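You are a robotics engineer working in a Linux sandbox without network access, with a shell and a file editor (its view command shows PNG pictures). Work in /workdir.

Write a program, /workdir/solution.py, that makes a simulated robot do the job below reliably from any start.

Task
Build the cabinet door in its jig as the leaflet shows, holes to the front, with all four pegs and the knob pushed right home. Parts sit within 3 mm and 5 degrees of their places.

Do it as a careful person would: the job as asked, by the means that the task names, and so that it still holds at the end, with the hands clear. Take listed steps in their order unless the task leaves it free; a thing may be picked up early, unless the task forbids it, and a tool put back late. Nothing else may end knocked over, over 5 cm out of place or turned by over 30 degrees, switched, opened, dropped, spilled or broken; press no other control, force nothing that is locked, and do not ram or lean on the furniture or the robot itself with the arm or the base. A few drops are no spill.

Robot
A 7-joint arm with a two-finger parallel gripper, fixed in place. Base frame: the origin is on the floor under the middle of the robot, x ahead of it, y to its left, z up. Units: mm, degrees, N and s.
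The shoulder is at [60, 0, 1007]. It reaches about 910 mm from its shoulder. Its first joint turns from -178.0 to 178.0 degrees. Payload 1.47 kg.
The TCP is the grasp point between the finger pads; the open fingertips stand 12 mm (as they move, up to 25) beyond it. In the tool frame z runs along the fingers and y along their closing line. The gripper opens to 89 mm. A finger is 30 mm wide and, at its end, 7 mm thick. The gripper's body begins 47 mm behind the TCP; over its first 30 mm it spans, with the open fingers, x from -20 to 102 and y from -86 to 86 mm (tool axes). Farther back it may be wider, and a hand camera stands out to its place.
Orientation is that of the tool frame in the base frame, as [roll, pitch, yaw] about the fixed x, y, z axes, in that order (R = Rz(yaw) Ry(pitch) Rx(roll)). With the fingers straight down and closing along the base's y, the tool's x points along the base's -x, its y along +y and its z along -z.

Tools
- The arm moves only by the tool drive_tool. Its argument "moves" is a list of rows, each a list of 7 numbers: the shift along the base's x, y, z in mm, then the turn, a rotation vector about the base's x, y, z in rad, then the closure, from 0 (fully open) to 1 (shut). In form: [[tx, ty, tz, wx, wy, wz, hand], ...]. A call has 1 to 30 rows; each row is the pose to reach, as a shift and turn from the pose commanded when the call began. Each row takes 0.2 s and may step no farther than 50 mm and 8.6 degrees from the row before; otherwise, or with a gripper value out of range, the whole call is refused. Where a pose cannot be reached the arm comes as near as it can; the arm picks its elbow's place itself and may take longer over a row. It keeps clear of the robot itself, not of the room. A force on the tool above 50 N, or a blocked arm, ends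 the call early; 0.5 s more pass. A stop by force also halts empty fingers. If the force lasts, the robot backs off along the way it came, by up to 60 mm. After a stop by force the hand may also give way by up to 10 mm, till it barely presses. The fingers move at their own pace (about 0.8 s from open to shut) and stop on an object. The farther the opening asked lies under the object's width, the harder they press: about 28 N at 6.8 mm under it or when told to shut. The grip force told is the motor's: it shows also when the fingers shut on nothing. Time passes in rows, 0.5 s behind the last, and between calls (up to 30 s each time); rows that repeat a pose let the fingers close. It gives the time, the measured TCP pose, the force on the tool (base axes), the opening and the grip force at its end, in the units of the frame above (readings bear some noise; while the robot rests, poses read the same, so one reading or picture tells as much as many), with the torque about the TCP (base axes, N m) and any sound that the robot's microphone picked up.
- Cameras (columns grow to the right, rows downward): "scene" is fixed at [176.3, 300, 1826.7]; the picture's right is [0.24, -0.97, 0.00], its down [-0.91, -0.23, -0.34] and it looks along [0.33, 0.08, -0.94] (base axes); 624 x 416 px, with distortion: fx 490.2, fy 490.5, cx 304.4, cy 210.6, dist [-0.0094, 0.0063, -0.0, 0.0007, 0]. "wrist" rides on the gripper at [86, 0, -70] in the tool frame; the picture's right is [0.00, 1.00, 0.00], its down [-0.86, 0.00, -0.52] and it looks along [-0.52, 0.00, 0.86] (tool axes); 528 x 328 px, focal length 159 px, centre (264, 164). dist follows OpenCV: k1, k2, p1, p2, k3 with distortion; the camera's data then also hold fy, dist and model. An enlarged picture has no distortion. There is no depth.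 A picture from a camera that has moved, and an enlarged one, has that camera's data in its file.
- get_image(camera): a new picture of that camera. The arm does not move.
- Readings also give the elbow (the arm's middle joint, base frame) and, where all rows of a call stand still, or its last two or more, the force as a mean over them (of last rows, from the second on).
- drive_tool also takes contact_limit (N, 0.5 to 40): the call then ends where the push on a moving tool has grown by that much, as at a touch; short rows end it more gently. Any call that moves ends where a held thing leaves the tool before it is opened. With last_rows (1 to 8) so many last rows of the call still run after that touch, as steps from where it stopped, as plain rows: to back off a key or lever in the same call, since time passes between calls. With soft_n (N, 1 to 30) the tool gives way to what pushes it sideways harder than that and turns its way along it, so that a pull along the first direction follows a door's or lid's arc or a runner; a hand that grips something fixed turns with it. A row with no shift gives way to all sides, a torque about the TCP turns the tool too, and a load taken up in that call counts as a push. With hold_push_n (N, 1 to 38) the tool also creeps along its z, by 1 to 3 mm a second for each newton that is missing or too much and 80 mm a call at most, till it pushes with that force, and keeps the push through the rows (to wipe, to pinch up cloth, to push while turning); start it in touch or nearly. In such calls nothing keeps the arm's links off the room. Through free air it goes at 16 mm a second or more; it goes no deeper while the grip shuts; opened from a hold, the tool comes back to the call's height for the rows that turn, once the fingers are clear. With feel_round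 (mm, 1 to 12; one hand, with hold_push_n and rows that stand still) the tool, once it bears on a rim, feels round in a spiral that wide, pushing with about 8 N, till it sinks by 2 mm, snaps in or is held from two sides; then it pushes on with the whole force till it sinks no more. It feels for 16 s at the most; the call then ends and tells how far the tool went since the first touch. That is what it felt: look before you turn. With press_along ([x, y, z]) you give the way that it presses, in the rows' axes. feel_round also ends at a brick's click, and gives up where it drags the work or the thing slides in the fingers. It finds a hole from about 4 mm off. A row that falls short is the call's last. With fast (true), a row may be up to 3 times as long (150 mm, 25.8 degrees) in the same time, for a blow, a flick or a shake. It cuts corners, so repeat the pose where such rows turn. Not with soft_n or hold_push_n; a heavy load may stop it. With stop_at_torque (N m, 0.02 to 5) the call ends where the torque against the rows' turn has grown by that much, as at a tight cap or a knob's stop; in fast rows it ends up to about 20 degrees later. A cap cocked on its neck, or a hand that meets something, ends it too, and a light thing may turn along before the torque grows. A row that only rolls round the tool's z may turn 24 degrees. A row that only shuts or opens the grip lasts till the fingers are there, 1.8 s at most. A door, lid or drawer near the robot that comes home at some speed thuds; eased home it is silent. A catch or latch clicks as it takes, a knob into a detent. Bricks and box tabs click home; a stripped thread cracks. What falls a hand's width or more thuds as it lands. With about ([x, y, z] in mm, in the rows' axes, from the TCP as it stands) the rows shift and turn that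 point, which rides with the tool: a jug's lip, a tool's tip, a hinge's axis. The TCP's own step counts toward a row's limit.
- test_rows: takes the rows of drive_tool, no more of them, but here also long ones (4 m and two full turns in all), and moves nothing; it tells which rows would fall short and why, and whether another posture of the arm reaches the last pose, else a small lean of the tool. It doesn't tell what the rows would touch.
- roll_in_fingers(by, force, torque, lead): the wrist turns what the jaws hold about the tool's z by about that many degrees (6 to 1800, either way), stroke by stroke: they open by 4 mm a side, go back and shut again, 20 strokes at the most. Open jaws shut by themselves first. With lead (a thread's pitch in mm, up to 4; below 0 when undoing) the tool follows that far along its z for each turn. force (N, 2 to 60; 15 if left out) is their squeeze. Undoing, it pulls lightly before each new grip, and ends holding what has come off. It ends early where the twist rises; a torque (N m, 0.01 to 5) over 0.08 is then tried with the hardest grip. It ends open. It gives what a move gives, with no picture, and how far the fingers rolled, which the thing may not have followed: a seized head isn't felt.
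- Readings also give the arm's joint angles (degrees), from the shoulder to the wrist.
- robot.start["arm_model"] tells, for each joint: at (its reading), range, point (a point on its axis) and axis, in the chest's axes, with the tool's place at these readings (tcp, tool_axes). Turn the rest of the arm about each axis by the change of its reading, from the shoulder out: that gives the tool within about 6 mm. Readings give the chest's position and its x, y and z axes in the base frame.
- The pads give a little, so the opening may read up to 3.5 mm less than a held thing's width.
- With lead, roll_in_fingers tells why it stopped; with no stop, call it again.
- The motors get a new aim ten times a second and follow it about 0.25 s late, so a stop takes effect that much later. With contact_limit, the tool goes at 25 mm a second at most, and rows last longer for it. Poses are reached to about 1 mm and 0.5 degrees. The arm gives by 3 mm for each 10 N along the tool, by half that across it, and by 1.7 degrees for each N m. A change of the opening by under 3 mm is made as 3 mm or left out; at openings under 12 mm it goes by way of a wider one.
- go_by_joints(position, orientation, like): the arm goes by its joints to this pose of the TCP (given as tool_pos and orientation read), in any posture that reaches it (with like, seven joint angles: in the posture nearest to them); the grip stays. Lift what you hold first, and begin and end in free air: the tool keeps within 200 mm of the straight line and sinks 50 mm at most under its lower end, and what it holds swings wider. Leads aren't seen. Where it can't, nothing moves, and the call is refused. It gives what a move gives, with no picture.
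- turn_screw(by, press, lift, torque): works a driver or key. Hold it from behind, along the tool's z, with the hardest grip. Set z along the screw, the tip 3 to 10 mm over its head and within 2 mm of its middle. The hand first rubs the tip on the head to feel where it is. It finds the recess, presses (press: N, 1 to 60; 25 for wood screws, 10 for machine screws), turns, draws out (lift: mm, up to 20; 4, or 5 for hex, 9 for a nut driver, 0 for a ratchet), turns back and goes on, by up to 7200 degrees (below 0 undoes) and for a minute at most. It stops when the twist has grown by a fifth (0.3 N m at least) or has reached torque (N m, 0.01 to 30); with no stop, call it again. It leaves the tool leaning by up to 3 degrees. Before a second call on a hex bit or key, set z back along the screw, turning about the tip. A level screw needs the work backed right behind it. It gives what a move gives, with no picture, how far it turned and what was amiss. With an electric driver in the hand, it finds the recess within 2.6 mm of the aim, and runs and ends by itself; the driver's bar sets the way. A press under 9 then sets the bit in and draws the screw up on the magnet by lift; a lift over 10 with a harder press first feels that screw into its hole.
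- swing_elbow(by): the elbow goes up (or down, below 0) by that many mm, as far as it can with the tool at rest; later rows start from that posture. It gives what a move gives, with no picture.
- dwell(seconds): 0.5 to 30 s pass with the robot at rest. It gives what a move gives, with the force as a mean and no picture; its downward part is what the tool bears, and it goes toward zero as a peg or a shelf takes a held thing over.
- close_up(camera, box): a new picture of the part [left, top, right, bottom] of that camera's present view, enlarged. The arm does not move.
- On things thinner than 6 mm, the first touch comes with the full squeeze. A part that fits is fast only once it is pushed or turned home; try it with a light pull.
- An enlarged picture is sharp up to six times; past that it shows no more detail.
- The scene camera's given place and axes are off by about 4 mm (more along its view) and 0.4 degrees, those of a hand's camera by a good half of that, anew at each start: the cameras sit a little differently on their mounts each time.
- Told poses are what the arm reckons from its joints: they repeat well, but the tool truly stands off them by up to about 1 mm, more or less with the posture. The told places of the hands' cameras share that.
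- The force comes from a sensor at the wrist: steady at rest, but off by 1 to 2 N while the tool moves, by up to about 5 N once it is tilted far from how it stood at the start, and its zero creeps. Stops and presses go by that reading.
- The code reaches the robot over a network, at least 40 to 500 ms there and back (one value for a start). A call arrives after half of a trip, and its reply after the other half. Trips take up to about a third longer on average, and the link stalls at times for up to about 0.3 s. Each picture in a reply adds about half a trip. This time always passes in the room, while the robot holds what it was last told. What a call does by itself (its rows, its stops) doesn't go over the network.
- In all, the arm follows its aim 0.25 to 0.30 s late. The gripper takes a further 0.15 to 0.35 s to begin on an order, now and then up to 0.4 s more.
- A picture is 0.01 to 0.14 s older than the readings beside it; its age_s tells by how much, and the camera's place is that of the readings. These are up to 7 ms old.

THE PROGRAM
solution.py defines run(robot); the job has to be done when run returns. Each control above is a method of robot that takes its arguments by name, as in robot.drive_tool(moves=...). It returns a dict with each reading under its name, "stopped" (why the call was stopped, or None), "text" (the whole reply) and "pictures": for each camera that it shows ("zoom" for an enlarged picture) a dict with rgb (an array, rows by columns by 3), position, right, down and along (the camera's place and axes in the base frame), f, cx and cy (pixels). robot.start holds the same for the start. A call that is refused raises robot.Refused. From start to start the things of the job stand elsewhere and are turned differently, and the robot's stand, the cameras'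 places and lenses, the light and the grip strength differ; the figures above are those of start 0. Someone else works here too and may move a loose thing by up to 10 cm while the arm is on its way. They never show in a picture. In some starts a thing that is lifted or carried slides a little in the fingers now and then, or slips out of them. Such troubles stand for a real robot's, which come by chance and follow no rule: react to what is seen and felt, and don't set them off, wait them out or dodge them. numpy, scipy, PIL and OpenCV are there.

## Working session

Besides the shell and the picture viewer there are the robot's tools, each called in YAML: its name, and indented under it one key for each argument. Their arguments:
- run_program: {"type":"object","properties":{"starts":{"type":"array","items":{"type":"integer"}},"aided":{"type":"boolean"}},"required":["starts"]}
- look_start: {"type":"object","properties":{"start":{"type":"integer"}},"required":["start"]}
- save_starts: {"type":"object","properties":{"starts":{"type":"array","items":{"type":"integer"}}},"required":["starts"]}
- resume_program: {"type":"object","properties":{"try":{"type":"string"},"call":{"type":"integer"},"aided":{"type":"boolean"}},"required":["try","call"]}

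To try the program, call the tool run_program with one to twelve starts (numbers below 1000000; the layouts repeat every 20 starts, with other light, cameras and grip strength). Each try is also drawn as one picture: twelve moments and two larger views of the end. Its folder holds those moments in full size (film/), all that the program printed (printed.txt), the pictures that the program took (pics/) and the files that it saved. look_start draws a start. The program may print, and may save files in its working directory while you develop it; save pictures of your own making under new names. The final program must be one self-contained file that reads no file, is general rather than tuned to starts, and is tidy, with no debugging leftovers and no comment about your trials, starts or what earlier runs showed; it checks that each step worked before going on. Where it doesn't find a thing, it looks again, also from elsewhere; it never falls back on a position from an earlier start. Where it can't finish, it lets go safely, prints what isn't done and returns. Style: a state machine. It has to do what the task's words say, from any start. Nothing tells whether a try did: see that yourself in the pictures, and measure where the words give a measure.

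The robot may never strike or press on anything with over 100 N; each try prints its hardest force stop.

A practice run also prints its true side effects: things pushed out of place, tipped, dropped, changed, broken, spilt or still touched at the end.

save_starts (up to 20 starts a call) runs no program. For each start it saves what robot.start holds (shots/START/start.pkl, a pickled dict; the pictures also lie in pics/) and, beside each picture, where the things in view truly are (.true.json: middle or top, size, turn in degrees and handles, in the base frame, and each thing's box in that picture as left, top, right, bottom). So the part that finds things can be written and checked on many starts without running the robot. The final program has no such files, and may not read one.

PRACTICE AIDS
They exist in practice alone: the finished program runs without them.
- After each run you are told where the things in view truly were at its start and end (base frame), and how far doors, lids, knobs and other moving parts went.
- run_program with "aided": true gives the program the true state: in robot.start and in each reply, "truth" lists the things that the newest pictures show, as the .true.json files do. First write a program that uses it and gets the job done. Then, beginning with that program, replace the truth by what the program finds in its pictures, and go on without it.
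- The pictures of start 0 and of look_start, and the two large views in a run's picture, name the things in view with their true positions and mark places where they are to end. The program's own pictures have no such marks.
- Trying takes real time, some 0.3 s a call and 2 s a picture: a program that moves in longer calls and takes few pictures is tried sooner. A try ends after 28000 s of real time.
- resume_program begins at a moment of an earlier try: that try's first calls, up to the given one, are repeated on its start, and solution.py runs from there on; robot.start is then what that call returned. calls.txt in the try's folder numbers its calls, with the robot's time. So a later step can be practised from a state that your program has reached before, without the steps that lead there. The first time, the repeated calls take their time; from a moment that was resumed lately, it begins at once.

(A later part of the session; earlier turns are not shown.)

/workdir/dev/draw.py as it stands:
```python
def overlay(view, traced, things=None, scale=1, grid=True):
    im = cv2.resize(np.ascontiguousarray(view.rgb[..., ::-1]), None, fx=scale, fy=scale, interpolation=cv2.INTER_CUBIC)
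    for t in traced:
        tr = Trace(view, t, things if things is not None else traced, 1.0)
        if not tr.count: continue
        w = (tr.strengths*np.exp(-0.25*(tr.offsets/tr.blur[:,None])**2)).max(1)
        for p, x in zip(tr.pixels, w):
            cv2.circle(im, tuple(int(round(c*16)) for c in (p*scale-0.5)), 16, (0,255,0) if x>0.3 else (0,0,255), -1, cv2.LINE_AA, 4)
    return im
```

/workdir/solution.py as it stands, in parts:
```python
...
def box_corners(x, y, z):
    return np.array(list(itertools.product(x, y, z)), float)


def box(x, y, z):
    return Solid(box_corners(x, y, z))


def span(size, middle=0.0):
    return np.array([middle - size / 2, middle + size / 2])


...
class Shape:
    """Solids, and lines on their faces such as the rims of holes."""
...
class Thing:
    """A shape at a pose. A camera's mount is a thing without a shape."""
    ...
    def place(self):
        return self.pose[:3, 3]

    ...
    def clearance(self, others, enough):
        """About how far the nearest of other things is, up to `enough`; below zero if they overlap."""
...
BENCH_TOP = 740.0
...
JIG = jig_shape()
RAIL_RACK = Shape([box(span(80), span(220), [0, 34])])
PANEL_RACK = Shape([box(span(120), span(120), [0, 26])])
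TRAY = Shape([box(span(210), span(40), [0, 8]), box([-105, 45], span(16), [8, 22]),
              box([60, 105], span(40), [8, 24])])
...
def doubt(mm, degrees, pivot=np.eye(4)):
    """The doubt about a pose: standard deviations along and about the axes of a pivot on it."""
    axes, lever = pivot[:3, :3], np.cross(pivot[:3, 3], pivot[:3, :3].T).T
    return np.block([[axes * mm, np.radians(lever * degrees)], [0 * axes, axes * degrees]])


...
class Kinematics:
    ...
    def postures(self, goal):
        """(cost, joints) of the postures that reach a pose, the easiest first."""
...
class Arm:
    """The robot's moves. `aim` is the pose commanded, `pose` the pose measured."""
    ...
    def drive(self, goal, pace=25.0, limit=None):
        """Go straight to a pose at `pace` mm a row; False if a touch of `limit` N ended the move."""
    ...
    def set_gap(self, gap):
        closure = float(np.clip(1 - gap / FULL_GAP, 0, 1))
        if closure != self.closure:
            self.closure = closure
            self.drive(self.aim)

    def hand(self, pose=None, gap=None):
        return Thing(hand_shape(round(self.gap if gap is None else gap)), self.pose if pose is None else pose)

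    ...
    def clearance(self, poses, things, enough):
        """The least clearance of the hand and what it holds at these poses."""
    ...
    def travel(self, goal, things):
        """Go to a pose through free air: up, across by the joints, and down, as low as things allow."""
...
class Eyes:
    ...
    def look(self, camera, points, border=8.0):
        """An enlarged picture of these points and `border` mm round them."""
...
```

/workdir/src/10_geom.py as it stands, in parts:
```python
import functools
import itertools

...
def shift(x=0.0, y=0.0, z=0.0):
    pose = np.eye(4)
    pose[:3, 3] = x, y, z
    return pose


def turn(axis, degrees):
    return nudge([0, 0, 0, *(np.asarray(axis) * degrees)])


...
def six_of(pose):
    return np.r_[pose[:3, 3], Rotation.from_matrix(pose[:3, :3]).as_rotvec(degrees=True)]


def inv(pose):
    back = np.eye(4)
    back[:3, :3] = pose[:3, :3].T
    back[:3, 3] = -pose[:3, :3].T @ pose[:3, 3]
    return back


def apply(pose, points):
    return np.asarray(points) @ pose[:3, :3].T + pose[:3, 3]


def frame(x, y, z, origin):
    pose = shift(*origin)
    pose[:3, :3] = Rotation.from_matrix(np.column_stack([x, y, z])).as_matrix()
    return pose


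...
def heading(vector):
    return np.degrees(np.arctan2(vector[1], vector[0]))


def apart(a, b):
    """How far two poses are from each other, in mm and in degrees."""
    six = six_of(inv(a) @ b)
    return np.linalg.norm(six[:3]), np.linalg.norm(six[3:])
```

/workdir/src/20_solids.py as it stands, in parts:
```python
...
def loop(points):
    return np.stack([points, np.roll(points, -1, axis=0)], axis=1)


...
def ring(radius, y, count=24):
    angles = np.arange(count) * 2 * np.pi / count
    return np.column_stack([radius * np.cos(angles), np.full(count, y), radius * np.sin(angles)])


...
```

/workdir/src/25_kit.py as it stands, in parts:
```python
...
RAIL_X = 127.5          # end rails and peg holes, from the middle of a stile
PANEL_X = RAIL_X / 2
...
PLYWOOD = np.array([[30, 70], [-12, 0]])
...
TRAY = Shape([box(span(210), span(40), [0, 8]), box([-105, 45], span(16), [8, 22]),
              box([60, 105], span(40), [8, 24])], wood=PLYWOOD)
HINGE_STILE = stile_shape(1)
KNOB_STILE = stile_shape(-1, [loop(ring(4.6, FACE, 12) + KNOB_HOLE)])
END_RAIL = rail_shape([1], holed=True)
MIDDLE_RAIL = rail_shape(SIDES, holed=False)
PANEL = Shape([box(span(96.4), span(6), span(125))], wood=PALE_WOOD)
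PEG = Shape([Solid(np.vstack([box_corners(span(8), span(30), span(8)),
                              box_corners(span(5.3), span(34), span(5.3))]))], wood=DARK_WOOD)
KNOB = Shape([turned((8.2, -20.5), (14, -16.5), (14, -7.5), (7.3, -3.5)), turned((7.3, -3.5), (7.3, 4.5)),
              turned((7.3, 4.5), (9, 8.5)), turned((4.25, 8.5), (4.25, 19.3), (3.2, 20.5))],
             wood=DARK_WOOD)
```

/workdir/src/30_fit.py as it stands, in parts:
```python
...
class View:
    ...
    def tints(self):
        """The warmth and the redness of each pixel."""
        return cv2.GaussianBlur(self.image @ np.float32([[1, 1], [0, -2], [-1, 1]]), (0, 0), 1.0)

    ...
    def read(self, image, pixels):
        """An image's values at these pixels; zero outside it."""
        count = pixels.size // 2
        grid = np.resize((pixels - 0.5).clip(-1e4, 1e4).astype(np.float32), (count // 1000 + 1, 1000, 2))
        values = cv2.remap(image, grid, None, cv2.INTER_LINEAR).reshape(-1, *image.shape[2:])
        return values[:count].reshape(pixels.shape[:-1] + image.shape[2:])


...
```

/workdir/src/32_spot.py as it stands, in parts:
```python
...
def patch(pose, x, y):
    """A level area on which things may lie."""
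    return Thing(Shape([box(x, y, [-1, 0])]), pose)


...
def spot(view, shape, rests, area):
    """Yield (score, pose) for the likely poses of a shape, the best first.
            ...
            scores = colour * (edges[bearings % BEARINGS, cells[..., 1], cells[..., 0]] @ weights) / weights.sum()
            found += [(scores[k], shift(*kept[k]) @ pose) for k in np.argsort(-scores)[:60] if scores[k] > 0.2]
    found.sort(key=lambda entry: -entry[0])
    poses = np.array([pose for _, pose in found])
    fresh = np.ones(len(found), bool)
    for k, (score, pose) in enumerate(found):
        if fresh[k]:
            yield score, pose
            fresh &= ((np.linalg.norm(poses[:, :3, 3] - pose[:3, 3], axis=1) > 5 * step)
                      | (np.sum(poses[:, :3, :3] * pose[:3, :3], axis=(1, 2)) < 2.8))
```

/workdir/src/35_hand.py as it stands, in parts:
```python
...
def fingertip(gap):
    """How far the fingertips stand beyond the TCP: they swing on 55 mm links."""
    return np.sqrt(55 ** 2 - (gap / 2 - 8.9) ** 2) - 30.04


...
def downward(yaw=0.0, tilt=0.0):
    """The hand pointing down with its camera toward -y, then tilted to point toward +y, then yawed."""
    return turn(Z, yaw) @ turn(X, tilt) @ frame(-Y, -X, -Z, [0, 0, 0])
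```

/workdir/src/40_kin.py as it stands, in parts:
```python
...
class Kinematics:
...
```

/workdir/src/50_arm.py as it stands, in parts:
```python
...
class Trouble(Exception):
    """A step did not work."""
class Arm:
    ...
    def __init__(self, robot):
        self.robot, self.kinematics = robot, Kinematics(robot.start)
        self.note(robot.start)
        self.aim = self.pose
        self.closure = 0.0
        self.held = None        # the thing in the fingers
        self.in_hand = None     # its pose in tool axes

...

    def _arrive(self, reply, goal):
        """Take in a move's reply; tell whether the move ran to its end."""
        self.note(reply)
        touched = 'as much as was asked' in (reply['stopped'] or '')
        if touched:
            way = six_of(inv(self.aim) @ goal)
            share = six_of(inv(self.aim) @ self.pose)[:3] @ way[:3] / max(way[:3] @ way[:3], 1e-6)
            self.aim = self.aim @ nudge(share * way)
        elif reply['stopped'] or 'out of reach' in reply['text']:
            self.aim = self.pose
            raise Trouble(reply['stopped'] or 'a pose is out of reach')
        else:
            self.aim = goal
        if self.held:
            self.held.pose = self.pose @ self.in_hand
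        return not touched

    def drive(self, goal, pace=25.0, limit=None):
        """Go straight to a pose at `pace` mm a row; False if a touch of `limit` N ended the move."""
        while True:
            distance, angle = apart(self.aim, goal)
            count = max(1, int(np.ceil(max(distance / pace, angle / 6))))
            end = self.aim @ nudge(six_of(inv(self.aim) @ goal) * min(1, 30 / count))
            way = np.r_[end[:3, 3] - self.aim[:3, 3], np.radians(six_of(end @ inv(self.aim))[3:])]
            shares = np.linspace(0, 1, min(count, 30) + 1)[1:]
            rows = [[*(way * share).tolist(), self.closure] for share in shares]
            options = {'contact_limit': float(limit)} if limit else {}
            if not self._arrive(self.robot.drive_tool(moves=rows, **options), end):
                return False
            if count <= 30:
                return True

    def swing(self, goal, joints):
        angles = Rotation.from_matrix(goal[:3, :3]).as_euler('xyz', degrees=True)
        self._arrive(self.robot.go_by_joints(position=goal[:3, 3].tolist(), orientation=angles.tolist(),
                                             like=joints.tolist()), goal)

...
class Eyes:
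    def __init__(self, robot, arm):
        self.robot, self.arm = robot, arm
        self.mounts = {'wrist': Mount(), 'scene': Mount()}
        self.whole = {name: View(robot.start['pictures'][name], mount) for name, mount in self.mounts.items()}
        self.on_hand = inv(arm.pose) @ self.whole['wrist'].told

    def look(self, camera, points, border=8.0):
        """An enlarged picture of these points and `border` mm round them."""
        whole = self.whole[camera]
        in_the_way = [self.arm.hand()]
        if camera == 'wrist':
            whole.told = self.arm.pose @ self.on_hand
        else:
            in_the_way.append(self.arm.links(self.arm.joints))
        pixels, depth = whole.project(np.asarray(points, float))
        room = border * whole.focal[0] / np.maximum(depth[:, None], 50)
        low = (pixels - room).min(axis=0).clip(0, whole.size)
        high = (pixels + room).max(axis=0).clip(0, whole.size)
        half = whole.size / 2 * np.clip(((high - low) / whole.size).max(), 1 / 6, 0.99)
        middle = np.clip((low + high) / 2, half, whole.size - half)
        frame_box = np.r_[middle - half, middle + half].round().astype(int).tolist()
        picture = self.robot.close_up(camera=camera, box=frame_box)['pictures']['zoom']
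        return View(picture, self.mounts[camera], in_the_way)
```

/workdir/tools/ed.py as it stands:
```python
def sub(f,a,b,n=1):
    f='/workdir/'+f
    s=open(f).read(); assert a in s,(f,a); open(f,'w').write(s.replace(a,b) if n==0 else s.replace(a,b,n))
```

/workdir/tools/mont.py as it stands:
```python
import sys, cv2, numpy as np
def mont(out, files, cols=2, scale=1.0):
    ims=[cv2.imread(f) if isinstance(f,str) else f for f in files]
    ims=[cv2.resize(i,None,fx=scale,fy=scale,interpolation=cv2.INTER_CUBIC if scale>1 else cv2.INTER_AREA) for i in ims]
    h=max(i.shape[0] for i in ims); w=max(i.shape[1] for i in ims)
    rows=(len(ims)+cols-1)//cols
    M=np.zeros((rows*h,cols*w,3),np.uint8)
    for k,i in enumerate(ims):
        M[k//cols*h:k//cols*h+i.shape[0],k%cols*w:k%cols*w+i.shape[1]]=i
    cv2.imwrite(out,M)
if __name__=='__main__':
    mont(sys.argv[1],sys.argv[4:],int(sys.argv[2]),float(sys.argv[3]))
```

View /workdir/v/det.png

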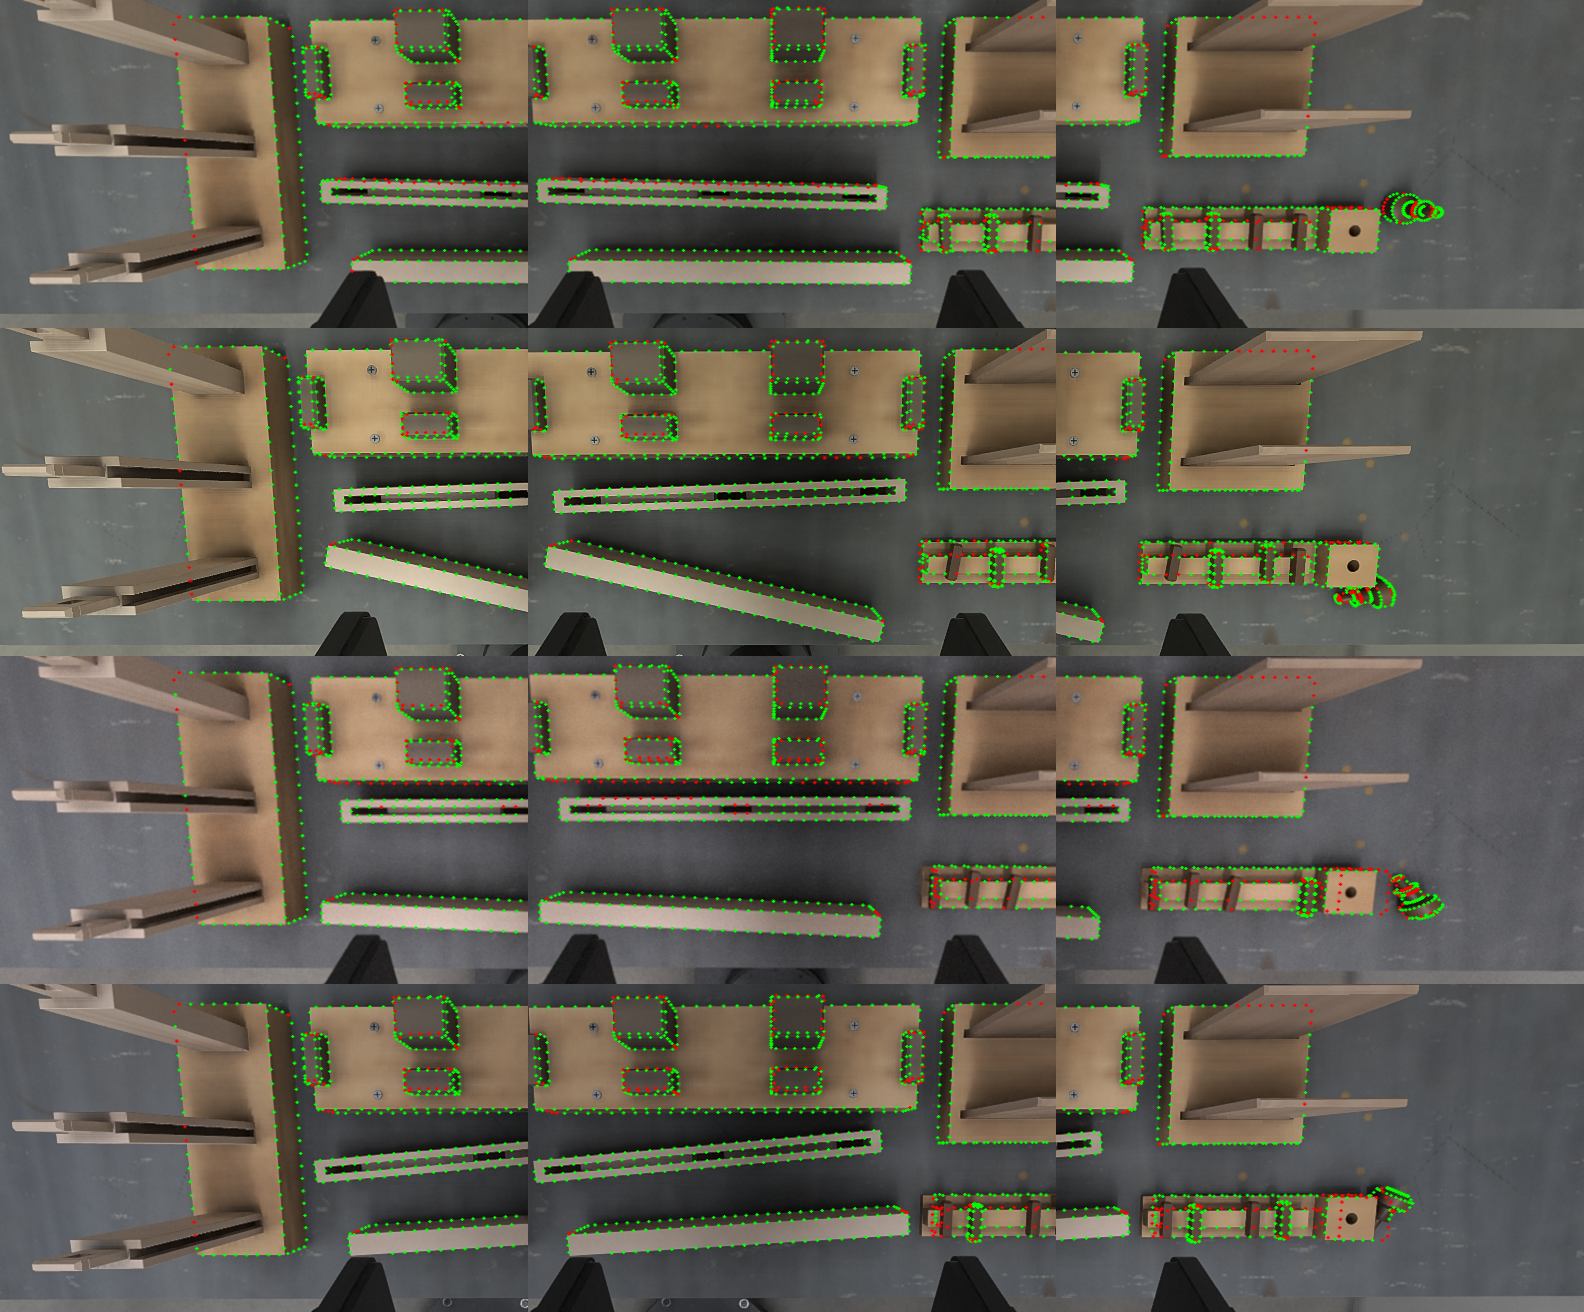

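```bash
cd /workdir && python3 - <<'EOF'
exec(open('tools/ed.py').read())
sub('src/25_kit.py','''[8, 24])], wood=PLYWOOD)''','''[8, 24])], [loop(ring(5, 24, 12)[:, [0, 2, 1]] + 82.5 * X)], PLYWOOD)''')
sub('src/32_spot.py','> 5 * step','> 2.5 * step')
sub('src/50_arm.py','''        self.robot, self.kinematics = robot, Kinematics(robot.start)
''','''        self.robot, self.kinematics = robot, Kinematics(robot.start)
''')
sub('src/50_arm.py','''    def _arrive(self''','''    def call(self, control, **arguments):
        try:
            return getattr(self.robot, control)(**arguments)
        except self.robot.Refused as refusal:
            raise Trouble(f'{control} was refused: {refusal}') from None

    def _arrive(self''')
sub('src/50_arm.py','self.robot.drive_tool(moves',"self.call('drive_tool', moves")
sub('src/50_arm.py','''self.robot.go_by_joints(position=goal[:3, 3].tolist(), orientation=angles.tolist(),
                                             like''','''self.call('go_by_joints', position=goal[:3, 3].tolist(), orientation=angles.tolist(),
                               like''')
sub('src/50_arm.py',"self.robot.close_up(camera","self.arm.call('close_up', camera")
sub('src/50_arm.py','''    def __init__(self, robot, arm):
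        self.robot, self.arm = robot, arm
''','''    def __init__(self, robot, arm):
        self.arm = arm
''')
EOF
cat > src/37_leaflet.py <<'EOF'
# ---------------------------------------------------------------------------
# The parts' kinds, and the leaflet's steps
# ---------------------------------------------------------------------------

class Grip:
    """The tool's pose on a part: `point` lies `depth` behind the fingertips and `aside` from their middle."""

    def __init__(self, point, attitude, width, depth, aside=0.0):
        self.width = width
        self.pose = shift(*point) @ attitude @ shift(-aside, 0, depth - fingertip(width))


@dataclass(eq=False)
class Kind:
    shape: Shape
    symmetries: list        # turns that leave it as it is
    rests: list             # turns in which it lies still
    grips: list             # grips in which it can be fitted, the best first
    way: np.ndarray         # the direction in which it goes in
    depth: float            # how far it goes in


@dataclass(eq=False)
class Step:
    name: str
    kind: Kind
    seat: np.ndarray        # the part's pose on the jig
    part: Thing = None      # the part that sits there


def turns(axis, count):
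    return [turn(axis, 360 * k / count) for k in range(count)]


def top_grips(top, width, places):
    return [Grip([x, 0, top], downward(yaw), width, depth)
            for depth in (22, 13) for yaw in (-90, 90) for x in places]


UPRIGHT = np.eye(4)
HALF_TURNS = [UPRIGHT, turn(X, 180), turn(Y, 180), turn(Z, 180)]
KNOB_LEAN = 17.6        # how far the stem of a lying knob points down

HINGE_STILES = Kind(HINGE_STILE, [UPRIGHT], turns(X, 4), top_grips(22.5, 19, (0, 18, -18)), -Z, 40)
KNOB_STILES = Kind(KNOB_STILE, [UPRIGHT], turns(X, 4), top_grips(22.5, 19, (0, 18, -18)), -Z, 28)
END_RAILS = Kind(END_RAIL, turns(X, 2), [turn(X, 90)], top_grips(55, 19, [0]), -Z, 28)
MIDDLE_RAILS = Kind(MIDDLE_RAIL, HALF_TURNS, [turn(X, 90)], top_grips(55, 19, [0]), -Z, 28)
PANELS = Kind(PANEL, HALF_TURNS, [turn(X, 90)], top_grips(62.5, 6, [0]), -Z, 118)
PEGS = Kind(PEG, [end @ roll for end in turns(Z, 2) for roll in turns(Y, 4)], [UPRIGHT],
            [Grip([0, -1, z], downward(0, 25), 8, 0, -15) for z in np.arange(-2, 3.6, 0.5)], Y, 15)
KNOBS = Kind(KNOB, turns(Y, 24), [turn(X, -KNOB_LEAN), turn(X, 90)],
             [Grip([0, -12, 0], downward(0, tilt), 28, 8, aside) for aside in (-2, -9)
              for tilt in (KNOB_LEAN, 30, 45)], Y, 12)


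def leaflet():
    """The steps, in their order."""
    return [Step('hinge stile', HINGE_STILES, shift(0, 0, 62.5)),
            Step('left rail', END_RAILS, shift(-RAIL_X, 0, 140)),
            Step('middle rail', MIDDLE_RAILS, shift(0, 0, 140)),
            Step('right rail', END_RAILS, shift(RAIL_X, 0, 140) @ turn(Z, 180)),
            Step('left panel', PANELS, shift(-PANEL_X, 0, 139.5)),
            Step('right panel', PANELS, shift(PANEL_X, 0, 139.5)),
            Step('knob stile', KNOB_STILES, shift(0, 0, 217.5)),
            Step('lower left peg', PEGS, shift(-RAIL_X, -11.5, 70)),
            Step('lower right peg', PEGS, shift(RAIL_X, -11.5, 70)),
            Step('upper left peg', PEGS, shift(-RAIL_X, -11.5, 210)),
            Step('upper right peg', PEGS, shift(RAIL_X, -11.5, 210)),
            Step('knob', KNOBS, shift(70, -18, 222))]


EOF
sed -i 's/^import itertools$/import itertools\nfrom dataclasses import dataclass/' src/10_geom.py
ls v | head -50; ls runs/002_start0/pics runs/003_start0/pics | head -60
```

```text
a.png
all6.png
b.png
col.png
det.png
first.png
runs/002_start0/pics:
000_scene.json
000_scene.png
000_wrist.json
000_wrist.png
001_zoom.json
001_zoom.png
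002_zoom.json
002_zoom.png
003_zoom.json
003_zoom.png
004_zoom.json
004_zoom.png
005_zoom.json
005_zoom.png
006_zoom.json
006_zoom.png
007_zoom.json
007_zoom.png
008_zoom.json
008_zoom.png
009_zoom.json
009_zoom.png
011_zoom.json
011_zoom.png

runs/003_start0/pics:
000_scene.json
000_scene.png
000_wrist.json
000_wrist.png
002_wrist.json
002_wrist.png
005_wrist.json
005_wrist.png
006_zoom.json
006_zoom.png
008_wrist.json
008_wrist.png
009_zoom.json
009_zoom.png
010_zoom.json
010_zoom.png
012_zoom.json
012_zoom.png
014_wrist.json
014_wrist.png
015_zoom.json
015_zoom.png
018_wrist.json
018_wrist.png
019_zoom.json
019_zoom.png
021_wrist.json
021_wrist.png
022_zoom.json
022_zoom.png
025_wrist.json
025_wrist.png
026_zoom.json
```

```bash
cd /workdir && cat > src/60_bench.py <<'EOF'
# ---------------------------------------------------------------------------
# What is known about the bench
# ---------------------------------------------------------------------------

SEEN = 0.4      # the support from which on a thing counts as seen


def level_doubt(thing, mm, degrees):
    """The doubt about a thing, along and about the base's axes."""
    return doubt(mm, degrees, frame(*thing.pose[:3, :3], [0, 0, 0]))


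def sighting(views, shape, poses, others):
    """The thing that the views show best near one of these poses, or None."""
    best, support = None, SEEN
    for pose in poses:
        thing = Thing(shape, pose)
        unsure = level_doubt(thing, [2.5, 2.5, 0.7], np.array([50, 50, 200]) / shape.radius)
        fit = measure(views, [thing], others, {thing: unsure}, 7)
        if fit.support > support and thing.clearance(others, 0) > -2:
            best, support = thing, fit.support
    return best


def search(views, shape, rests, area, others):
    """Yield the things of a shape that lie on an area, the clearest first."""
    spots = [entry for view in views for entry in itertools.islice(spot(view, shape, rests, area), 60)]
    poses = [pose for _, pose in sorted(spots, key=lambda entry: -entry[0])]
    others = list(others)
    while True:
        vacant = (pose for pose in poses if Thing(shape, pose).clearance(others, 0) > -2.5)
        others.append(sighting(views, shape, itertools.islice(vacant, 6), others))
        if not others[-1]:
            return
        yield others[-1]


def turn_right_way(views, thing, others):
    """Give a thing half a turn if its grooves and holes then suit the views clearly better."""
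    def evidence(flip):
        turned_thing = Thing(thing.shape, thing.pose @ flip)
        fit = measure(views, [turned_thing], others, {turned_thing: doubt(0.3, 0.1)}, 1)
        return fit.evidence + (4 if flip is UPRIGHT else 0)

    if thing.shape in (HINGE_STILE, KNOB_STILE, END_RAIL):
        thing.pose = thing.pose @ max(HALF_TURNS, key=evidence)


class Bench:
    def __init__(self, jig):
        self.jig = jig
        self.top = patch(jig.pose, [-480, 680], [-230, 200])
        self.bounds = Thing(Shape([box(span(3000), [-230, 900], [-300, 0]),
                                   box(span(3000), [165, 900], [0, 270])]), jig.pose)
        self.fixtures = {JIG: jig}
        self.steps = leaflet()
        self.loose = []

    @property
    def door(self):
        return [step.part for step in self.steps if step.part]

    def things(self, but=None):
        return [thing for thing in [*self.fixtures.values(), *self.door, *self.loose] if thing is not but]

    def obstacles(self, but=None):
        return [self.bounds] + self.things(but)

    def missing(self, kind):
        return (sum(step.kind is kind for step in self.steps)
                - sum(thing.shape is kind.shape for thing in self.things()))

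    def find_fixtures(self, views):
        for shape in (RAIL_RACK, PANEL_RACK, TRAY):
            if shape not in self.fixtures:
                for fixture in itertools.islice(search(views, shape, [UPRIGHT], self.top, self.things()), 1):
                    self.fixtures[shape] = fixture
        return len(self.fixtures) == 4

    def slots(self, shape):
        """The poses in which a rack or the tray holds this shape."""
        if shape in (END_RAIL, MIDDLE_RAIL):
            rack = self.fixtures[RAIL_RACK].pose
            return [rack @ shift(0, y, 89) for y in ((-80, 80) if shape is END_RAIL else [0])]
        if shape is PANEL:
            return [self.fixtures[PANEL_RACK].pose @ side @ shift(0, 35, 68.5) for side in turns(Z, 4)]
        return [self.fixtures[TRAY].pose @ shift(82.5, 0, 32.5) @ turn(X, -90)] if shape is KNOB else []

    def usual_places(self, kind):
        """(rests, area) for where parts of a kind are laid out."""
        if kind is PEGS:
            return [(kind.rests, patch(self.fixtures[TRAY].pose @ shift(z=22), [-110, 50], span(30)))]
        if kind is KNOBS:
            return [(kind.rests, self.top)]
        return [([UPRIGHT], self.top)] if kind in (HINGE_STILES, KNOB_STILES) else []

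    def take_stock(self, views):
        """Add the parts that are missing, as far as the views show them."""
        for kind in dict.fromkeys(step.kind for step in self.steps):
            in_slots = (sighting(views, kind.shape, [slot], self.things()) for slot in self.slots(kind.shape))
            lying = (part for rests, area in self.usual_places(kind)
                     for part in search(views, kind.shape, rests, area, self.things()))
            for part in itertools.islice(itertools.chain(filter(None, in_slots), lying), self.missing(kind)):
                if kind is not KNOBS and part.pose[:3, 1] @ self.jig.pose[:3, 1] < 0:
                    part.pose = part.pose @ turn(Z, 180)
                turn_right_way(views, part, self.things())
                self.loose.append(part)


EOF
cat > src/70_build.py <<'EOF'
# ---------------------------------------------------------------------------
# The job, as a state machine: each state returns the next one
# ---------------------------------------------------------------------------

HOVER = 60.0


class Builder:
    def __init__(self, robot):
        self.arm = Arm(robot)
        self.eyes = Eyes(robot, self.arm)
        self.bench = self.step = self.part = None

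    @property
    def seat(self):
        return self.bench.jig.pose @ self.step.seat

    def go(self, pose):
        self.arm.travel(pose, self.bench.obstacles(but=self.arm.held))

    def find_jig(self):
        arm, eyes = self.arm, self.eyes
        scene = eyes.whole['scene'].pose
        bearing = heading(scene[:3, 3] + scene[:3, 2] * (BENCH_TOP - scene[2, 3]) / scene[2, 2])
        unknown = [Thing(Shape([box(span(3000), span(3000), [0, 270])]), shift(z=BENCH_TOP))]
        for aside in (0, -40, 40, -80, 80):
            area = patch(turn(Z, bearing + aside - 90) @ shift(0, 560, BENCH_TOP), span(1100), span(700))
            arm.travel(area.pose @ shift(0, -20, 330) @ downward(180, -20), unknown)
            view = eyes.look('wrist', area.corners)
            view.mount.grey = np.array([np.percentile(view.tints[..., 0], 30), np.median(view.tints[..., 1])])
            jig = next(search([view], JIG, [UPRIGHT], area, []), None)
            if jig:
                self.bench = Bench(jig)
                return self.calibrate
        raise Trouble('the jig was not found')

    def calibrate(self):
        jig, views = self.bench.jig, []
        jig.pose = shift(*jig.place[:2], BENCH_TOP) @ turn(Z, heading(jig.pose[:3, 0]))
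        for station in (shift(0, -50, 170) @ downward(180, -25), shift(0, -20, 150) @ downward(180),
                        shift(-20, 0, 170) @ downward(-90)):
            self.go(jig.pose @ station)
            views += [self.eyes.look('wrist', apply(jig.pose, box_corners(span(170, x), [-40, 45], [0, 80])))
                      for x in (-85, 85)]
        doubts = {jig: doubt([3, 3, 0.7], [0, 0, 0.6]), views[0].mount: doubt([2, 2, 3], 0.3)}
        if measure(views, [jig], [], doubts, 10).support < SEEN:
            raise Trouble('the jig was not found')
        self.bench = Bench(jig)
        self.arm.drive(shift(z=100) @ self.arm.aim)
        return self.survey

    def survey(self):
        bench = self.bench
        self.go(bench.jig.pose @ shift(40, -120, 300) @ downward(180, -25))
        views = [self.eyes.look('wrist', apply(bench.jig.pose, box_corners(span(460, x), [-230, 70], [0])))
                 for x in (-230, 60, 350)]
        if not bench.find_fixtures(views):
            raise Trouble('the racks were not found')
        bench.take_stock(views)
        self.go(bench.jig.pose @ shift(330, -140, 300) @ downward(-90))
        view = self.eyes.look('scene', apply(bench.jig.pose, box_corners([-280, 170], [-100, 45], [0, 100])))
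        measure([view], bench.things(), bench.things(), {view.mount: doubt([3, 3, 6], 0.35)}, 22)
        return self.choose

    def choose(self):
        self.step = next((step for step in self.bench.steps if not step.part), None)
        return self.pick if self.step else None

    def opening(self, pose, width, others):
        """The widest useful opening with which the hand gets to a pose, or None."""
        for room in (16, 10, 5):
            gap = max(width + room, 13)
            if all(self.arm.hand(pose @ shift(z=-back), size).clearance(others, 1) >= 1
                   for back, size in ((0, gap), (0, width), (12, gap), (30, gap), (HOVER, gap))):
                return gap
        return None

    def plan(self, parts):
        kind = self.step.kind
        for grip in kind.grips:
            options = []
            for part, symmetry in itertools.product(parts, kind.symmetries):
                pose = part.pose @ symmetry @ grip.pose
                gap = pose[2, 2] < -0.65 and self.opening(pose, grip.width, self.bench.obstacles(but=part))
                for strain, _ in self.arm.kinematics.postures(pose)[:1] if gap else []:
                    options.append((strain - 2 * gap + 100 * abs(pose[2, 1]) + apart(pose, self.seat @ grip.pose)[1] / 2,
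                                    part, symmetry, gap))
            if options:
                _, part, symmetry, gap = min(options, key=lambda option: option[0])
                part.pose = part.pose @ symmetry
                return part, grip, gap
        raise Trouble('there is no grip')

    def pick(self):
        arm, bench = self.arm, self.bench
        part, grip, gap = self.plan([part for part in bench.loose if part.shape is self.step.kind.shape])
        self.go(part.pose @ grip.pose @ shift(z=-HOVER))
        view = self.eyes.look('wrist', part.corners)
        part.pose = sighting([view], part.shape, [part.pose], bench.things(but=part)).pose
        part, grip, gap = self.plan([part])
        arm.set_gap(gap)
        arm.drive(part.pose @ grip.pose @ shift(z=-35), 15)
        if not arm.drive(part.pose @ grip.pose, limit=8):
            raise Trouble('the fingers met something')
        arm.set_gap(0)
        arm.held, arm.in_hand = part, inv(arm.pose) @ part.pose
        self.part, self.grip = part, grip
        arm.in_hand = inv(grip.pose)
        arm.drive(shift(z=35) @ arm.aim, 10)
        return self.fit

    def align(self, out):
        arm, part, kind = self.arm, self.part, self.step.kind
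        pose = self.seat @ shift(*(-out * kind.way))
        hosts = self.bench.door or [self.bench.jig]
        for _ in range(3):
            self.go(pose @ inv(arm.in_hand)) if _ == 0 else arm.drive(pose @ inv(arm.in_hand))
            points = np.vstack([part.corners, apply(self.seat, part.shape.corners)])
            views = [self.eyes.look(camera, points, 20) for camera in ('wrist', 'scene')]
            doubts = {part: doubt([2.5, 0.5, 2.5], [0.3, 2, 0.3], inv(arm.in_hand) @ shift(z=12))}
            for view, mm in zip(views, (1, 2)):
                view.mount = copy.copy(view.mount)
                doubts[view.mount] = doubt(mm, 0.15, inv(view.pose) @ self.seat)
            before = part.pose
            measure(views, [part, *hosts], self.bench.things(), doubts, 7)
            arm.in_hand = inv(arm.pose) @ part.pose
            if np.abs(part.corners - apply(before, part.shape.corners)).max() < 1:
                break
        arm.drive(pose @ inv(arm.in_hand))

    def fit(self):
        arm, kind = self.arm, self.step.kind
        self.align(kind.depth + 7)
        arm.drive(self.seat @ shift(*(3 * kind.way)) @ inv(arm.in_hand), limit=6)
        for limit in (14, 24, 36):
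            arm.drive(self.seat @ shift(*(22 * kind.way)) @ inv(arm.in_hand), pace=2, limit=limit)
        arm.set_gap(self.grip.width + 14)
        arm.held = None
        self.bench.loose.remove(self.part)
        self.step.part, self.part.pose = self.part, self.seat
        arm.drive(arm.aim @ shift(z=-HOVER), 15)
        arm.set_gap(60)
        view = self.eyes.look('wrist', self.part.corners, 20)
        return self.choose


def run(robot):
    builder = Builder(robot)
    state = builder.find_jig
    while state:
        state = state()
EOF
sed -i 's/^import functools$/import copy\nimport functools/' src/10_geom.py
cat > dev/trace.py <<'EOF'


# ======================= dev tracing (not part of the program) =======================
import pickle, time, traceback, sys, re
np.set_printoptions(precision=2, suppress=True, linewidth=200)
_LOG = open('log.txt', 'w'); _B = [None]; _N = [0]; _CALLS = [0]; _TRUTH = [None]; _PICS = []
NAMES = {id(v): k for k, v in list(globals().items()) if isinstance(v, Shape)}
def log(*a):
    print(*a, file=_LOG); _LOG.flush()
def _J():
    b = _B[0]
    return b.bench.jig.pose if b and b.bench else np.eye(4)
def _name(t):
    return NAMES.get(id(getattr(t, 'shape', None)), 'mount')
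def _truth(r):
    if r.get('truth'):
        J = _J(); old = _TRUTH[0] or set()
        now = {'%s %s y%.0f t%.0f' % (t['name'], apply(inv(J), t['centre']).round(1), (t['yaw'] - heading(J[:3, 0]) + 180) % 360 - 180, t.get('tilt', -1)) for t in r['truth'] if 'centre' in t}
        for s in sorted(now - old): log('      TRUE', s)
        _TRUTH[0] = old | now
_call = Arm.call
def call(self, control, **a):
    _CALLS[0] += 1
    r = _call(self, control, **a)
    J = _J()
    if 'tool_pos' in r and control not in ('close_up', 'get_image'):
        extra = ''
        if control == 'drive_tool':
            m = np.array(a['moves'][-1]); extra = 'n%d %s r%.1f %s' % (len(a['moves']), m[:3] @ J[:3, :3], np.degrees(np.linalg.norm(m[3:6])), {k: v for k, v in a.items() if k != 'moves'} or '')
        known = ('time', 'tool_pos', 'orientation', 'ft_force', 'moment', 'finger_gap', 'gripper_force', 'joint angles', 'elbow', 'chest', 'mean')
        text = ' / '.join(l for l in r['text'].splitlines() if not l.startswith(known))
        log('   #%d t%.0f' % (_CALLS[0], r['time']), control[:5], extra, '->', apply(inv(J), r['tool_pos']).round(1), 'F', (np.array(r['ft_force']) @ J[:3, :3]).round(1), 'gap', r['finger_gap'], text[:260])
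    _truth(r)
    return r
Arm.call = call
_measure = measure
def measure(views, traced, things, doubts, reach, **kw):
    before = {u: u.pose for u in doubts}
    f = _measure(views, traced, things, doubts, reach, **kw)
    stack = [fr.name for fr in traceback.extract_stack()]
    if {'search', 'take_stock', 'evidence'} & set(stack): return f
    _N[0] += 1; J = _J(); out = []
    for u, p in before.items():
        if isinstance(u, Mount):
            v = next(v for v in views if v.mount is u); c = traced[0].place
            out.append('cam %s' % ((apply(v.pose @ inv(v.told @ p), c) - c) @ J[:3, :3]))
        else:
            out.append('%s at %s d %s %s' % (_name(u), apply(inv(J), u.place).round(1), (u.place - p[:3, 3]) @ J[:3, :3], six_of(u.pose @ inv(p))[3:] @ J[:3, :3]))
    log('  M%03d %s sup %.2f n %d' % (_N[0], stack[-2], f.support, f.count), ' | '.join(out))
    ims = [overlay(v, traced, things) for v in views[:4]]
    h = max(i.shape[0] for i in ims)
    cv2.imwrite('m%03d.jpg' % _N[0], np.hstack([np.pad(i, ((0, h - i.shape[0]), (0, 0), (0, 0))) for i in ims]), [1, 92])
    return f
_init = Builder.__init__
def init(self, robot):
    _init(self, robot); _B[0] = self
Builder.__init__ = init
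def _wrap(name):
    f = getattr(Builder, name)
    @functools.wraps(f)
    def g(self, *a, **k):
        log('==', name, self.step.name if self.step else '', 'cpu %.0f' % time.process_time())
        try: return f(self, *a, **k)
        except Trouble as t:
            log('!! TROUBLE', t); raise
        except Exception:
            log('!! CRASH', traceback.format_exc()); raise
    setattr(Builder, name, g)
for _n in 'find_jig calibrate survey pick fit press check set_down inspect recover finish give_up look_around carry release'.split():
    if hasattr(Builder, _n): _wrap(_n)
EOF
cat > mk.sh <<'EOF'
#!/bin/sh
# ./mk.sh dev [extra files] -> traced build; ./mk.sh -> final build
cd /workdir
if [ "$1" = dev ]; then shift; cat src/*.py dev/draw.py dev/trace.py "$@" > solution.py; else cat src/*.py > solution.py; fi
python3 -m py_compile solution.py && rm -rf __pycache__
EOF
chmod +x mk.sh; ./mk.sh dev
```

```text
(no output)
```

run_program:
  starts: [0]
  aided: true

```text
start 0: the program crashed; ended at 38 s after 17 calls; force stops 0; side effects: none; picture: runs/007_start0/film.png
truly, at the start (base frame, mm): hinge stile middle [404.0, 416.0, 762.0], turned -43.0 degrees; knob stile middle [344.0, 390.0, 762.0], turned -48.0 degrees; end rail middle [212.0, 559.0, 829.0], turned -45.0 degrees; middle rail middle [269.0, 615.0, 829.0], turned -45.0 degrees; end rail middle [325.0, 672.0, 829.0], turned 135.0 degrees; door panel middle [636.0, 269.0, 808.0], turned -45.0 degrees; door panel middle [686.0, 318.0, 808.0], turned -45.0 degrees; square peg middle [527.0, 244.0, 766.0], turned -45.0 degrees; square peg middle [550.0, 215.0, 766.0], turned -43.0 degrees; square peg middle [583.0, 187.0, 766.0], turned -45.0 degrees; square peg middle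 [607.0, 159.0, 766.0], turned -42.0 degrees; wooden knob middle [649.0, 122.0, 772.0], turned -45.0 degrees
truly, at the end (base frame, mm): hinge stile middle [404.0, 416.0, 762.0], turned -43.0 degrees; knob stile middle [344.0, 390.0, 762.0], turned -48.0 degrees; end rail middle [212.0, 559.0, 829.0], turned -45.0 degrees; middle rail middle [269.0, 615.0, 829.0], turned -45.0 degrees; end rail middle [325.0, 672.0, 829.0], turned 135.0 degrees; door panel middle [636.0, 269.0, 808.0], turned -45.0 degrees; door panel middle [686.0, 318.0, 808.0], turned -45.0 degrees; square peg middle [527.0, 244.0, 766.0], turned -45.0 degrees; square peg middle [550.0, 215.0, 766.0], turned -43.0 degrees; square peg middle [583.0, 187.0, 766.0], turned -45.0 degrees; square peg middle [607.0, 159.0, 766.0], turned -42.0 degrees; wooden knob middle [649.0, 122.0, 772.0], turned -45.0 degrees; leaflet middle [871.0, 444.0, 873.0], turned -51.0 degrees
Traceback (most recent call last):
  File "solution.py", line 1124, in run
    state = state()
  File "solution.py", line 1196, in g
    try: return f(self, *a, **k)
                ~^^^^^^^^^^^^^^^
  File "solution.py", line 1034, in survey
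    view = self.eyes.look('scene', apply(bench.jig.pose, box_corners([-280, 170], [-100, 45], [0, 100])))
  File "solution.py", line 853, in look
    in_the_way.append(self.arm.links(self.arm.joints))
                      ~~~~~~~~~~~~~~^^^^^^^^^^^^^^^^^
  File "solution.py", line 802, in links
    return Thing(Shape([Solid(np.vstack([a + lump, b + lump])) for a, b in zip(knees, knees[1:])]))
TypeError: Thing.__init__() missing 1 required positional argument: 'pose'
```

```bash
cd /workdir && python3 - <<'EOF'
exec(open('tools/ed.py').read())
sub('src/50_arm.py','zip(knees, knees[1:])]))','zip(knees, knees[1:])]), np.eye(4))')
EOF
./mk.sh dev; cat runs/007_start0/log.txt | head -30
```

```text
== find_jig  cpu 0
   #1 t3 go_by  -> [ 441.1  310.5 1070.2] F [ 0.1  0.1 -0.2] gap 88.7 
      TRUE door panel [636. 269. 808.] y-45 t90
      TRUE door panel [686. 318. 808.] y-45 t90
      TRUE end rail [212. 559. 829.] y-45 t90
      TRUE end rail [325. 672. 829.] y135 t90
      TRUE hinge stile [404. 416. 762.] y-43 t90
      TRUE knob stile [344. 390. 762.] y-48 t90
      TRUE middle rail [269. 615. 829.] y-45 t90
      TRUE square peg [527. 244. 766.] y-45 t90
      TRUE square peg [550. 215. 766.] y-43 t90
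      TRUE square peg [583. 187. 766.] y-45 t90
      TRUE square peg [607. 159. 766.] y-42 t90
      TRUE wooden knob [649. 122. 772.] y-45 t0
== calibrate  cpu 2
   #3 t7 go_by  -> [  0.1 -49.8 170. ] F [-0.2  0.2 -0.2] gap 88.7 
      TRUE door panel [263.2 -45.9  68. ] y0 t90
      TRUE door panel [263.6  24.1  68. ] y0 t90
      TRUE end rail [-241.1 -143.4   89. ] y0 t90
      TRUE end rail [-242.    16.4   89. ] y-180 t90
      TRUE hinge stile [  -4.4 -107.5   22. ] y2 t90
      TRUE knob stile [ -28.1 -168.4   22. ] y-3 t90
      TRUE leaflet [304.1 244.2 133. ] y-6 t0
      TRUE middle rail [-240.8  -63.5   89. ] y0 t90
      TRUE square peg [ 204.3 -141.    26. ] y0 t90
      TRUE square peg [ 241.1 -145.1   26. ] y2 t90
      TRUE square peg [ 284.3 -141.3   26. ] y0 t90
      TRUE square peg [ 321.  -143.9   26. ] y3 t90
      TRUE wooden knob [ 376.9 -140.1   32. ] y0 t0
   #6 t10 go_by  -> [  0.8 -20.5 150.2] F [-0.   0.3 -0.1] gap 88.7 
```

run_program:
  starts: [0]
  aided: true

```text
start 0: the program crashed; ended at 74 s after 39 calls; force stops 0; side effects: none; picture: runs/008_start0/film.png
truly, at the start (base frame, mm): hinge stile middle [404.0, 416.0, 762.0], turned -43.0 degrees; knob stile middle [344.0, 390.0, 762.0], turned -48.0 degrees; end rail middle [212.0, 559.0, 829.0], turned -45.0 degrees; middle rail middle [269.0, 615.0, 829.0], turned -45.0 degrees; end rail middle [325.0, 672.0, 829.0], turned 135.0 degrees; door panel middle [636.0, 269.0, 808.0], turned -45.0 degrees; door panel middle [686.0, 318.0, 808.0], turned -45.0 degrees; square peg middle [527.0, 244.0, 766.0], turned -45.0 degrees; square peg middle [550.0, 215.0, 766.0], turned -43.0 degrees; square peg middle [583.0, 187.0, 766.0], turned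 -45.0 degrees; square peg middle [607.0, 159.0, 766.0], turned -42.0 degrees; wooden knob middle [649.0, 122.0, 772.0], turned -45.0 degrees
truly, at the end (base frame, mm): hinge stile middle [485.0, 484.0, 802.0], turned -45.0 degrees; knob stile middle [344.0, 390.0, 762.0], turned -48.0 degrees; end rail middle [212.0, 559.0, 829.0], turned -45.0 degrees; middle rail middle [269.0, 615.0, 829.0], turned -45.0 degrees; end rail middle [325.0, 672.0, 829.0], turned 135.0 degrees; door panel middle [636.0, 269.0, 808.0], turned -45.0 degrees; door panel middle [686.0, 318.0, 808.0], turned -45.0 degrees; square peg middle [527.0, 244.0, 766.0], turned -45.0 degrees; square peg middle [550.0, 215.0, 766.0], turned -43.0 degrees; square peg middle [583.0, 187.0, 766.0], turned -45.0 degrees; square peg middle [607.0, 159.0, 766.0], turned -42.0 degrees; wooden knob middle [649.0, 122.0, 772.0], turned -45.0 degrees; leaflet middle [871.0, 444.0, 873.0], turned -51.0 degrees
Traceback (most recent call last):
  File "solution.py", line 1124, in run
    state = state()
  File "solution.py", line 1196, in g
    try: return f(self, *a, **k)
                ~^^^^^^^^^^^^^^^
  File "solution.py", line 1069, in pick
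    part, grip, gap = self.plan([part for part in bench.loose if part.shape is self.step.kind.shape])
                      ~~~~~~~~~^^^^^^^^^^^^^^^^^^^^^^^^^^^^^^^^^^^^^^^^^^^^^^^^^^^^^^^^^^^^^^^^^^^^^^
  File "solution.py", line 1065, in plan
    raise Trouble('there is no grip')
<run_path>.Trouble: there is no grip
```

```bash
cd /workdir && grep -v TRUE runs/008_start0/log.txt | cut -c1-260; cd runs/008_start0; python3 ../../tools/mont.py ../../v/a.png 1 0.9 m002.jpg m003.jpg m004.jpg
```

```text
== find_jig  cpu 0
   #1 t3 go_by  -> [ 441.1  311.5 1069.9] F [0.2 0.1 0.1] gap 88.7 
== calibrate  cpu 1
   #3 t6 go_by  -> [ -0.  -50.4 170.3] F [-0.1  0.1 -0.4] gap 88.7 
   #6 t10 go_by  -> [  0.1 -19.8 149.8] F [-0.1  0.3 -0.1] gap 88.7 
   #9 t14 go_by  -> [-20.2  -0.1 169.9] F [-0.1 -0.  -0.1] gap 88.7 
  M001 calibrate sup 0.67 n 1659 JIG at [-0.  0.  0.] d [ 3.77 -1.97  0.53] [0.   0.   0.28] | cam [ 2.03  0.23 -3.62]
   #12 t17 drive n4 [  0.   0. 100.] r0.0  -> [-23.6   2.2 269.2] F [-0.2  0.4  0.4] gap 88.7 joints allow a turn about the tool's z of: [270.0, -100.0]
== survey  cpu 2
   #13 t20 go_by  -> [  39.7 -120.2  300.3] F [-0.1  0.1  0. ] gap 88.7 
   #17 t36 go_by  -> [ 330.  -140.4  300. ] F [-0.1  0.2 -0.1] gap 88.7 
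  M002 survey sup 0.66 n 862 cam [-1.28  3.83  0.49]
== pick hinge stile cpu 13
   #19 t39 go_by  -> [  -8.  -105.2  108.5] F [-0.6  0.4 -0.2] gap 88.7 
  M003 sighting sup 0.78 n 105 HINGE_STILE at [  -8.8 -104.7   22.7] d [-0.8   0.07  0.21] [-0.    0.09 -0.01]
   #21 t42 drive n1 [0. 0. 0.] r0.0  -> [  -8.4 -105.3  108.1] F [-0.1  0.3  0.1] gap 35.3 joints allow a turn about the tool's z of: [300.0, -120.0]
   #22 t43 drive n2 [ -0.72   0.21 -24.79] r0.1  -> [  -8.5 -105.5   83.3] F [-0.2  0.2  0.1] gap 35.3 joints allow a turn about the tool's z of: [300.0, -120.0]
   #23 t46 drive n2 [ -0.07   0.18 -35.  ] r0.0 {'contact_limit': 8.0} -> [  -8.9 -104.3   48.2] F [-0.1  0.   0. ] gap 35.3 joints allow a turn about the tool's z of: [300.0, -120.0]
   #24 t47 drive n1 [0. 0. 0.] r0.0  -> [  -8.8 -104.3   48.5] F [0.  0.  0.2] gap 18.7 joints allow a turn about the tool's z of: [300.0, -120.0]
   #25 t49 drive n4 [-0.  0. 35.] r0.0  -> [  -8.5 -105.3   83. ] F [-0.1  0.1 -1.6] gap 18.7 joints allow a turn about the tool's z of: [300.0, -120.0]
== fit hinge stile cpu 13
   #26 t51 drive n4 [ 0.    0.   81.77] r0.0  -> [  -8.2 -105.   164.9] F [ 0.   0.  -1.6] gap 18.7 joints allow a turn about the tool's z of: [270.0, -90.0]
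   #27 t53 go_by  -> [ -0.1   0.2 164.4] F [-0.2  0.1 -1.5] gap 18.7 
   #28 t54 drive n2 [  0.   0. -30.] r0.0  -> [ -0.2   0.2 134.7] F [-0.1  0.1 -1.4] gap 18.7 joints allow a turn about the tool's z of: [280.0, -100.0]
  M004 align sup 0.43 n 537 HINGE_STILE at [ -0.3   0.4 109.3] d [-0.    0.11  0.05] [-0.19  0.12 -0.07] | cam [0.44 0.07 0.19] | cam [-0.18 -1.02  2.67]
   #31 t57 drive n1 [-0.05 -0.19 -0.05] r0.2  -> [ -0.2  -0.  135. ] F [ 0.   0.  -1.3] gap 18.7 joints allow a turn about the tool's z of: [280.0, -100.0]
   #32 t60 drive n3 [ -0.  -0. -50.] r0.0 {'contact_limit': 6.0} -> [ 0.1  0.  88.4] F [-0.4 -0.6  0.1] gap 18.7 joints allow a turn about the tool's z of: [290.0, -100.0] / stopped in row 3: the force on the tool changed by as much as was asked; the commanded
   #33 t62 drive n12 [ -0.     0.   -22.46] r0.0 {'contact_limit': 14.0} -> [ 0.1 -0.1 88.4] F [-0.3 -0.8  0.6] gap 18.7 joints allow a turn about the tool's z of: [290.0, -100.0] / stopped in row 6: the force on the tool changed by as much as was asked; the c
   #34 t65 drive n12 [ -0.     0.   -22.46] r0.0 {'contact_limit': 24.0} -> [ 0.1 -0.1 88.4] F [-0.2 -0.8  0.9] gap 18.7 joints allow a turn about the tool's z of: [290.0, -100.0] / stopped in row 9: the force on the tool changed by as much as was asked; the c
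   #35 t69 drive n12 [ -0.     0.   -22.46] r0.0 {'contact_limit': 36.0} -> [ 0.1 -0.1 88.3] F [-0.1 -0.8  0.8] gap 18.7 joints allow a turn about the tool's z of: [290.0, -100.0] / stopped in row 12: the force on the tool changed by as much as was asked; the 
   #36 t70 drive n1 [0. 0. 0.] r0.0  -> [ 0.3 -0.2 87.2] F [-0.2  0.1  0.2] gap 33.7 joints allow a turn about the tool's z of: [290.0, -100.0]
   #37 t72 drive n4 [-0.12 -0.2  60.  ] r0.0  -> [  0.2  -0.5 147.2] F [ 0.1  0.2 -0.6] gap 33.7 joints allow a turn about the tool's z of: [280.0, -100.0]
   #38 t74 drive n1 [0. 0. 0.] r0.0  -> [ -0.1  -0.2 146.8] F [-0.1  0.1  0. ] gap 60.5 joints allow a turn about the tool's z of: [280.0, -100.0]
== pick left rail cpu 13
!! TROUBLE there is no grip
```

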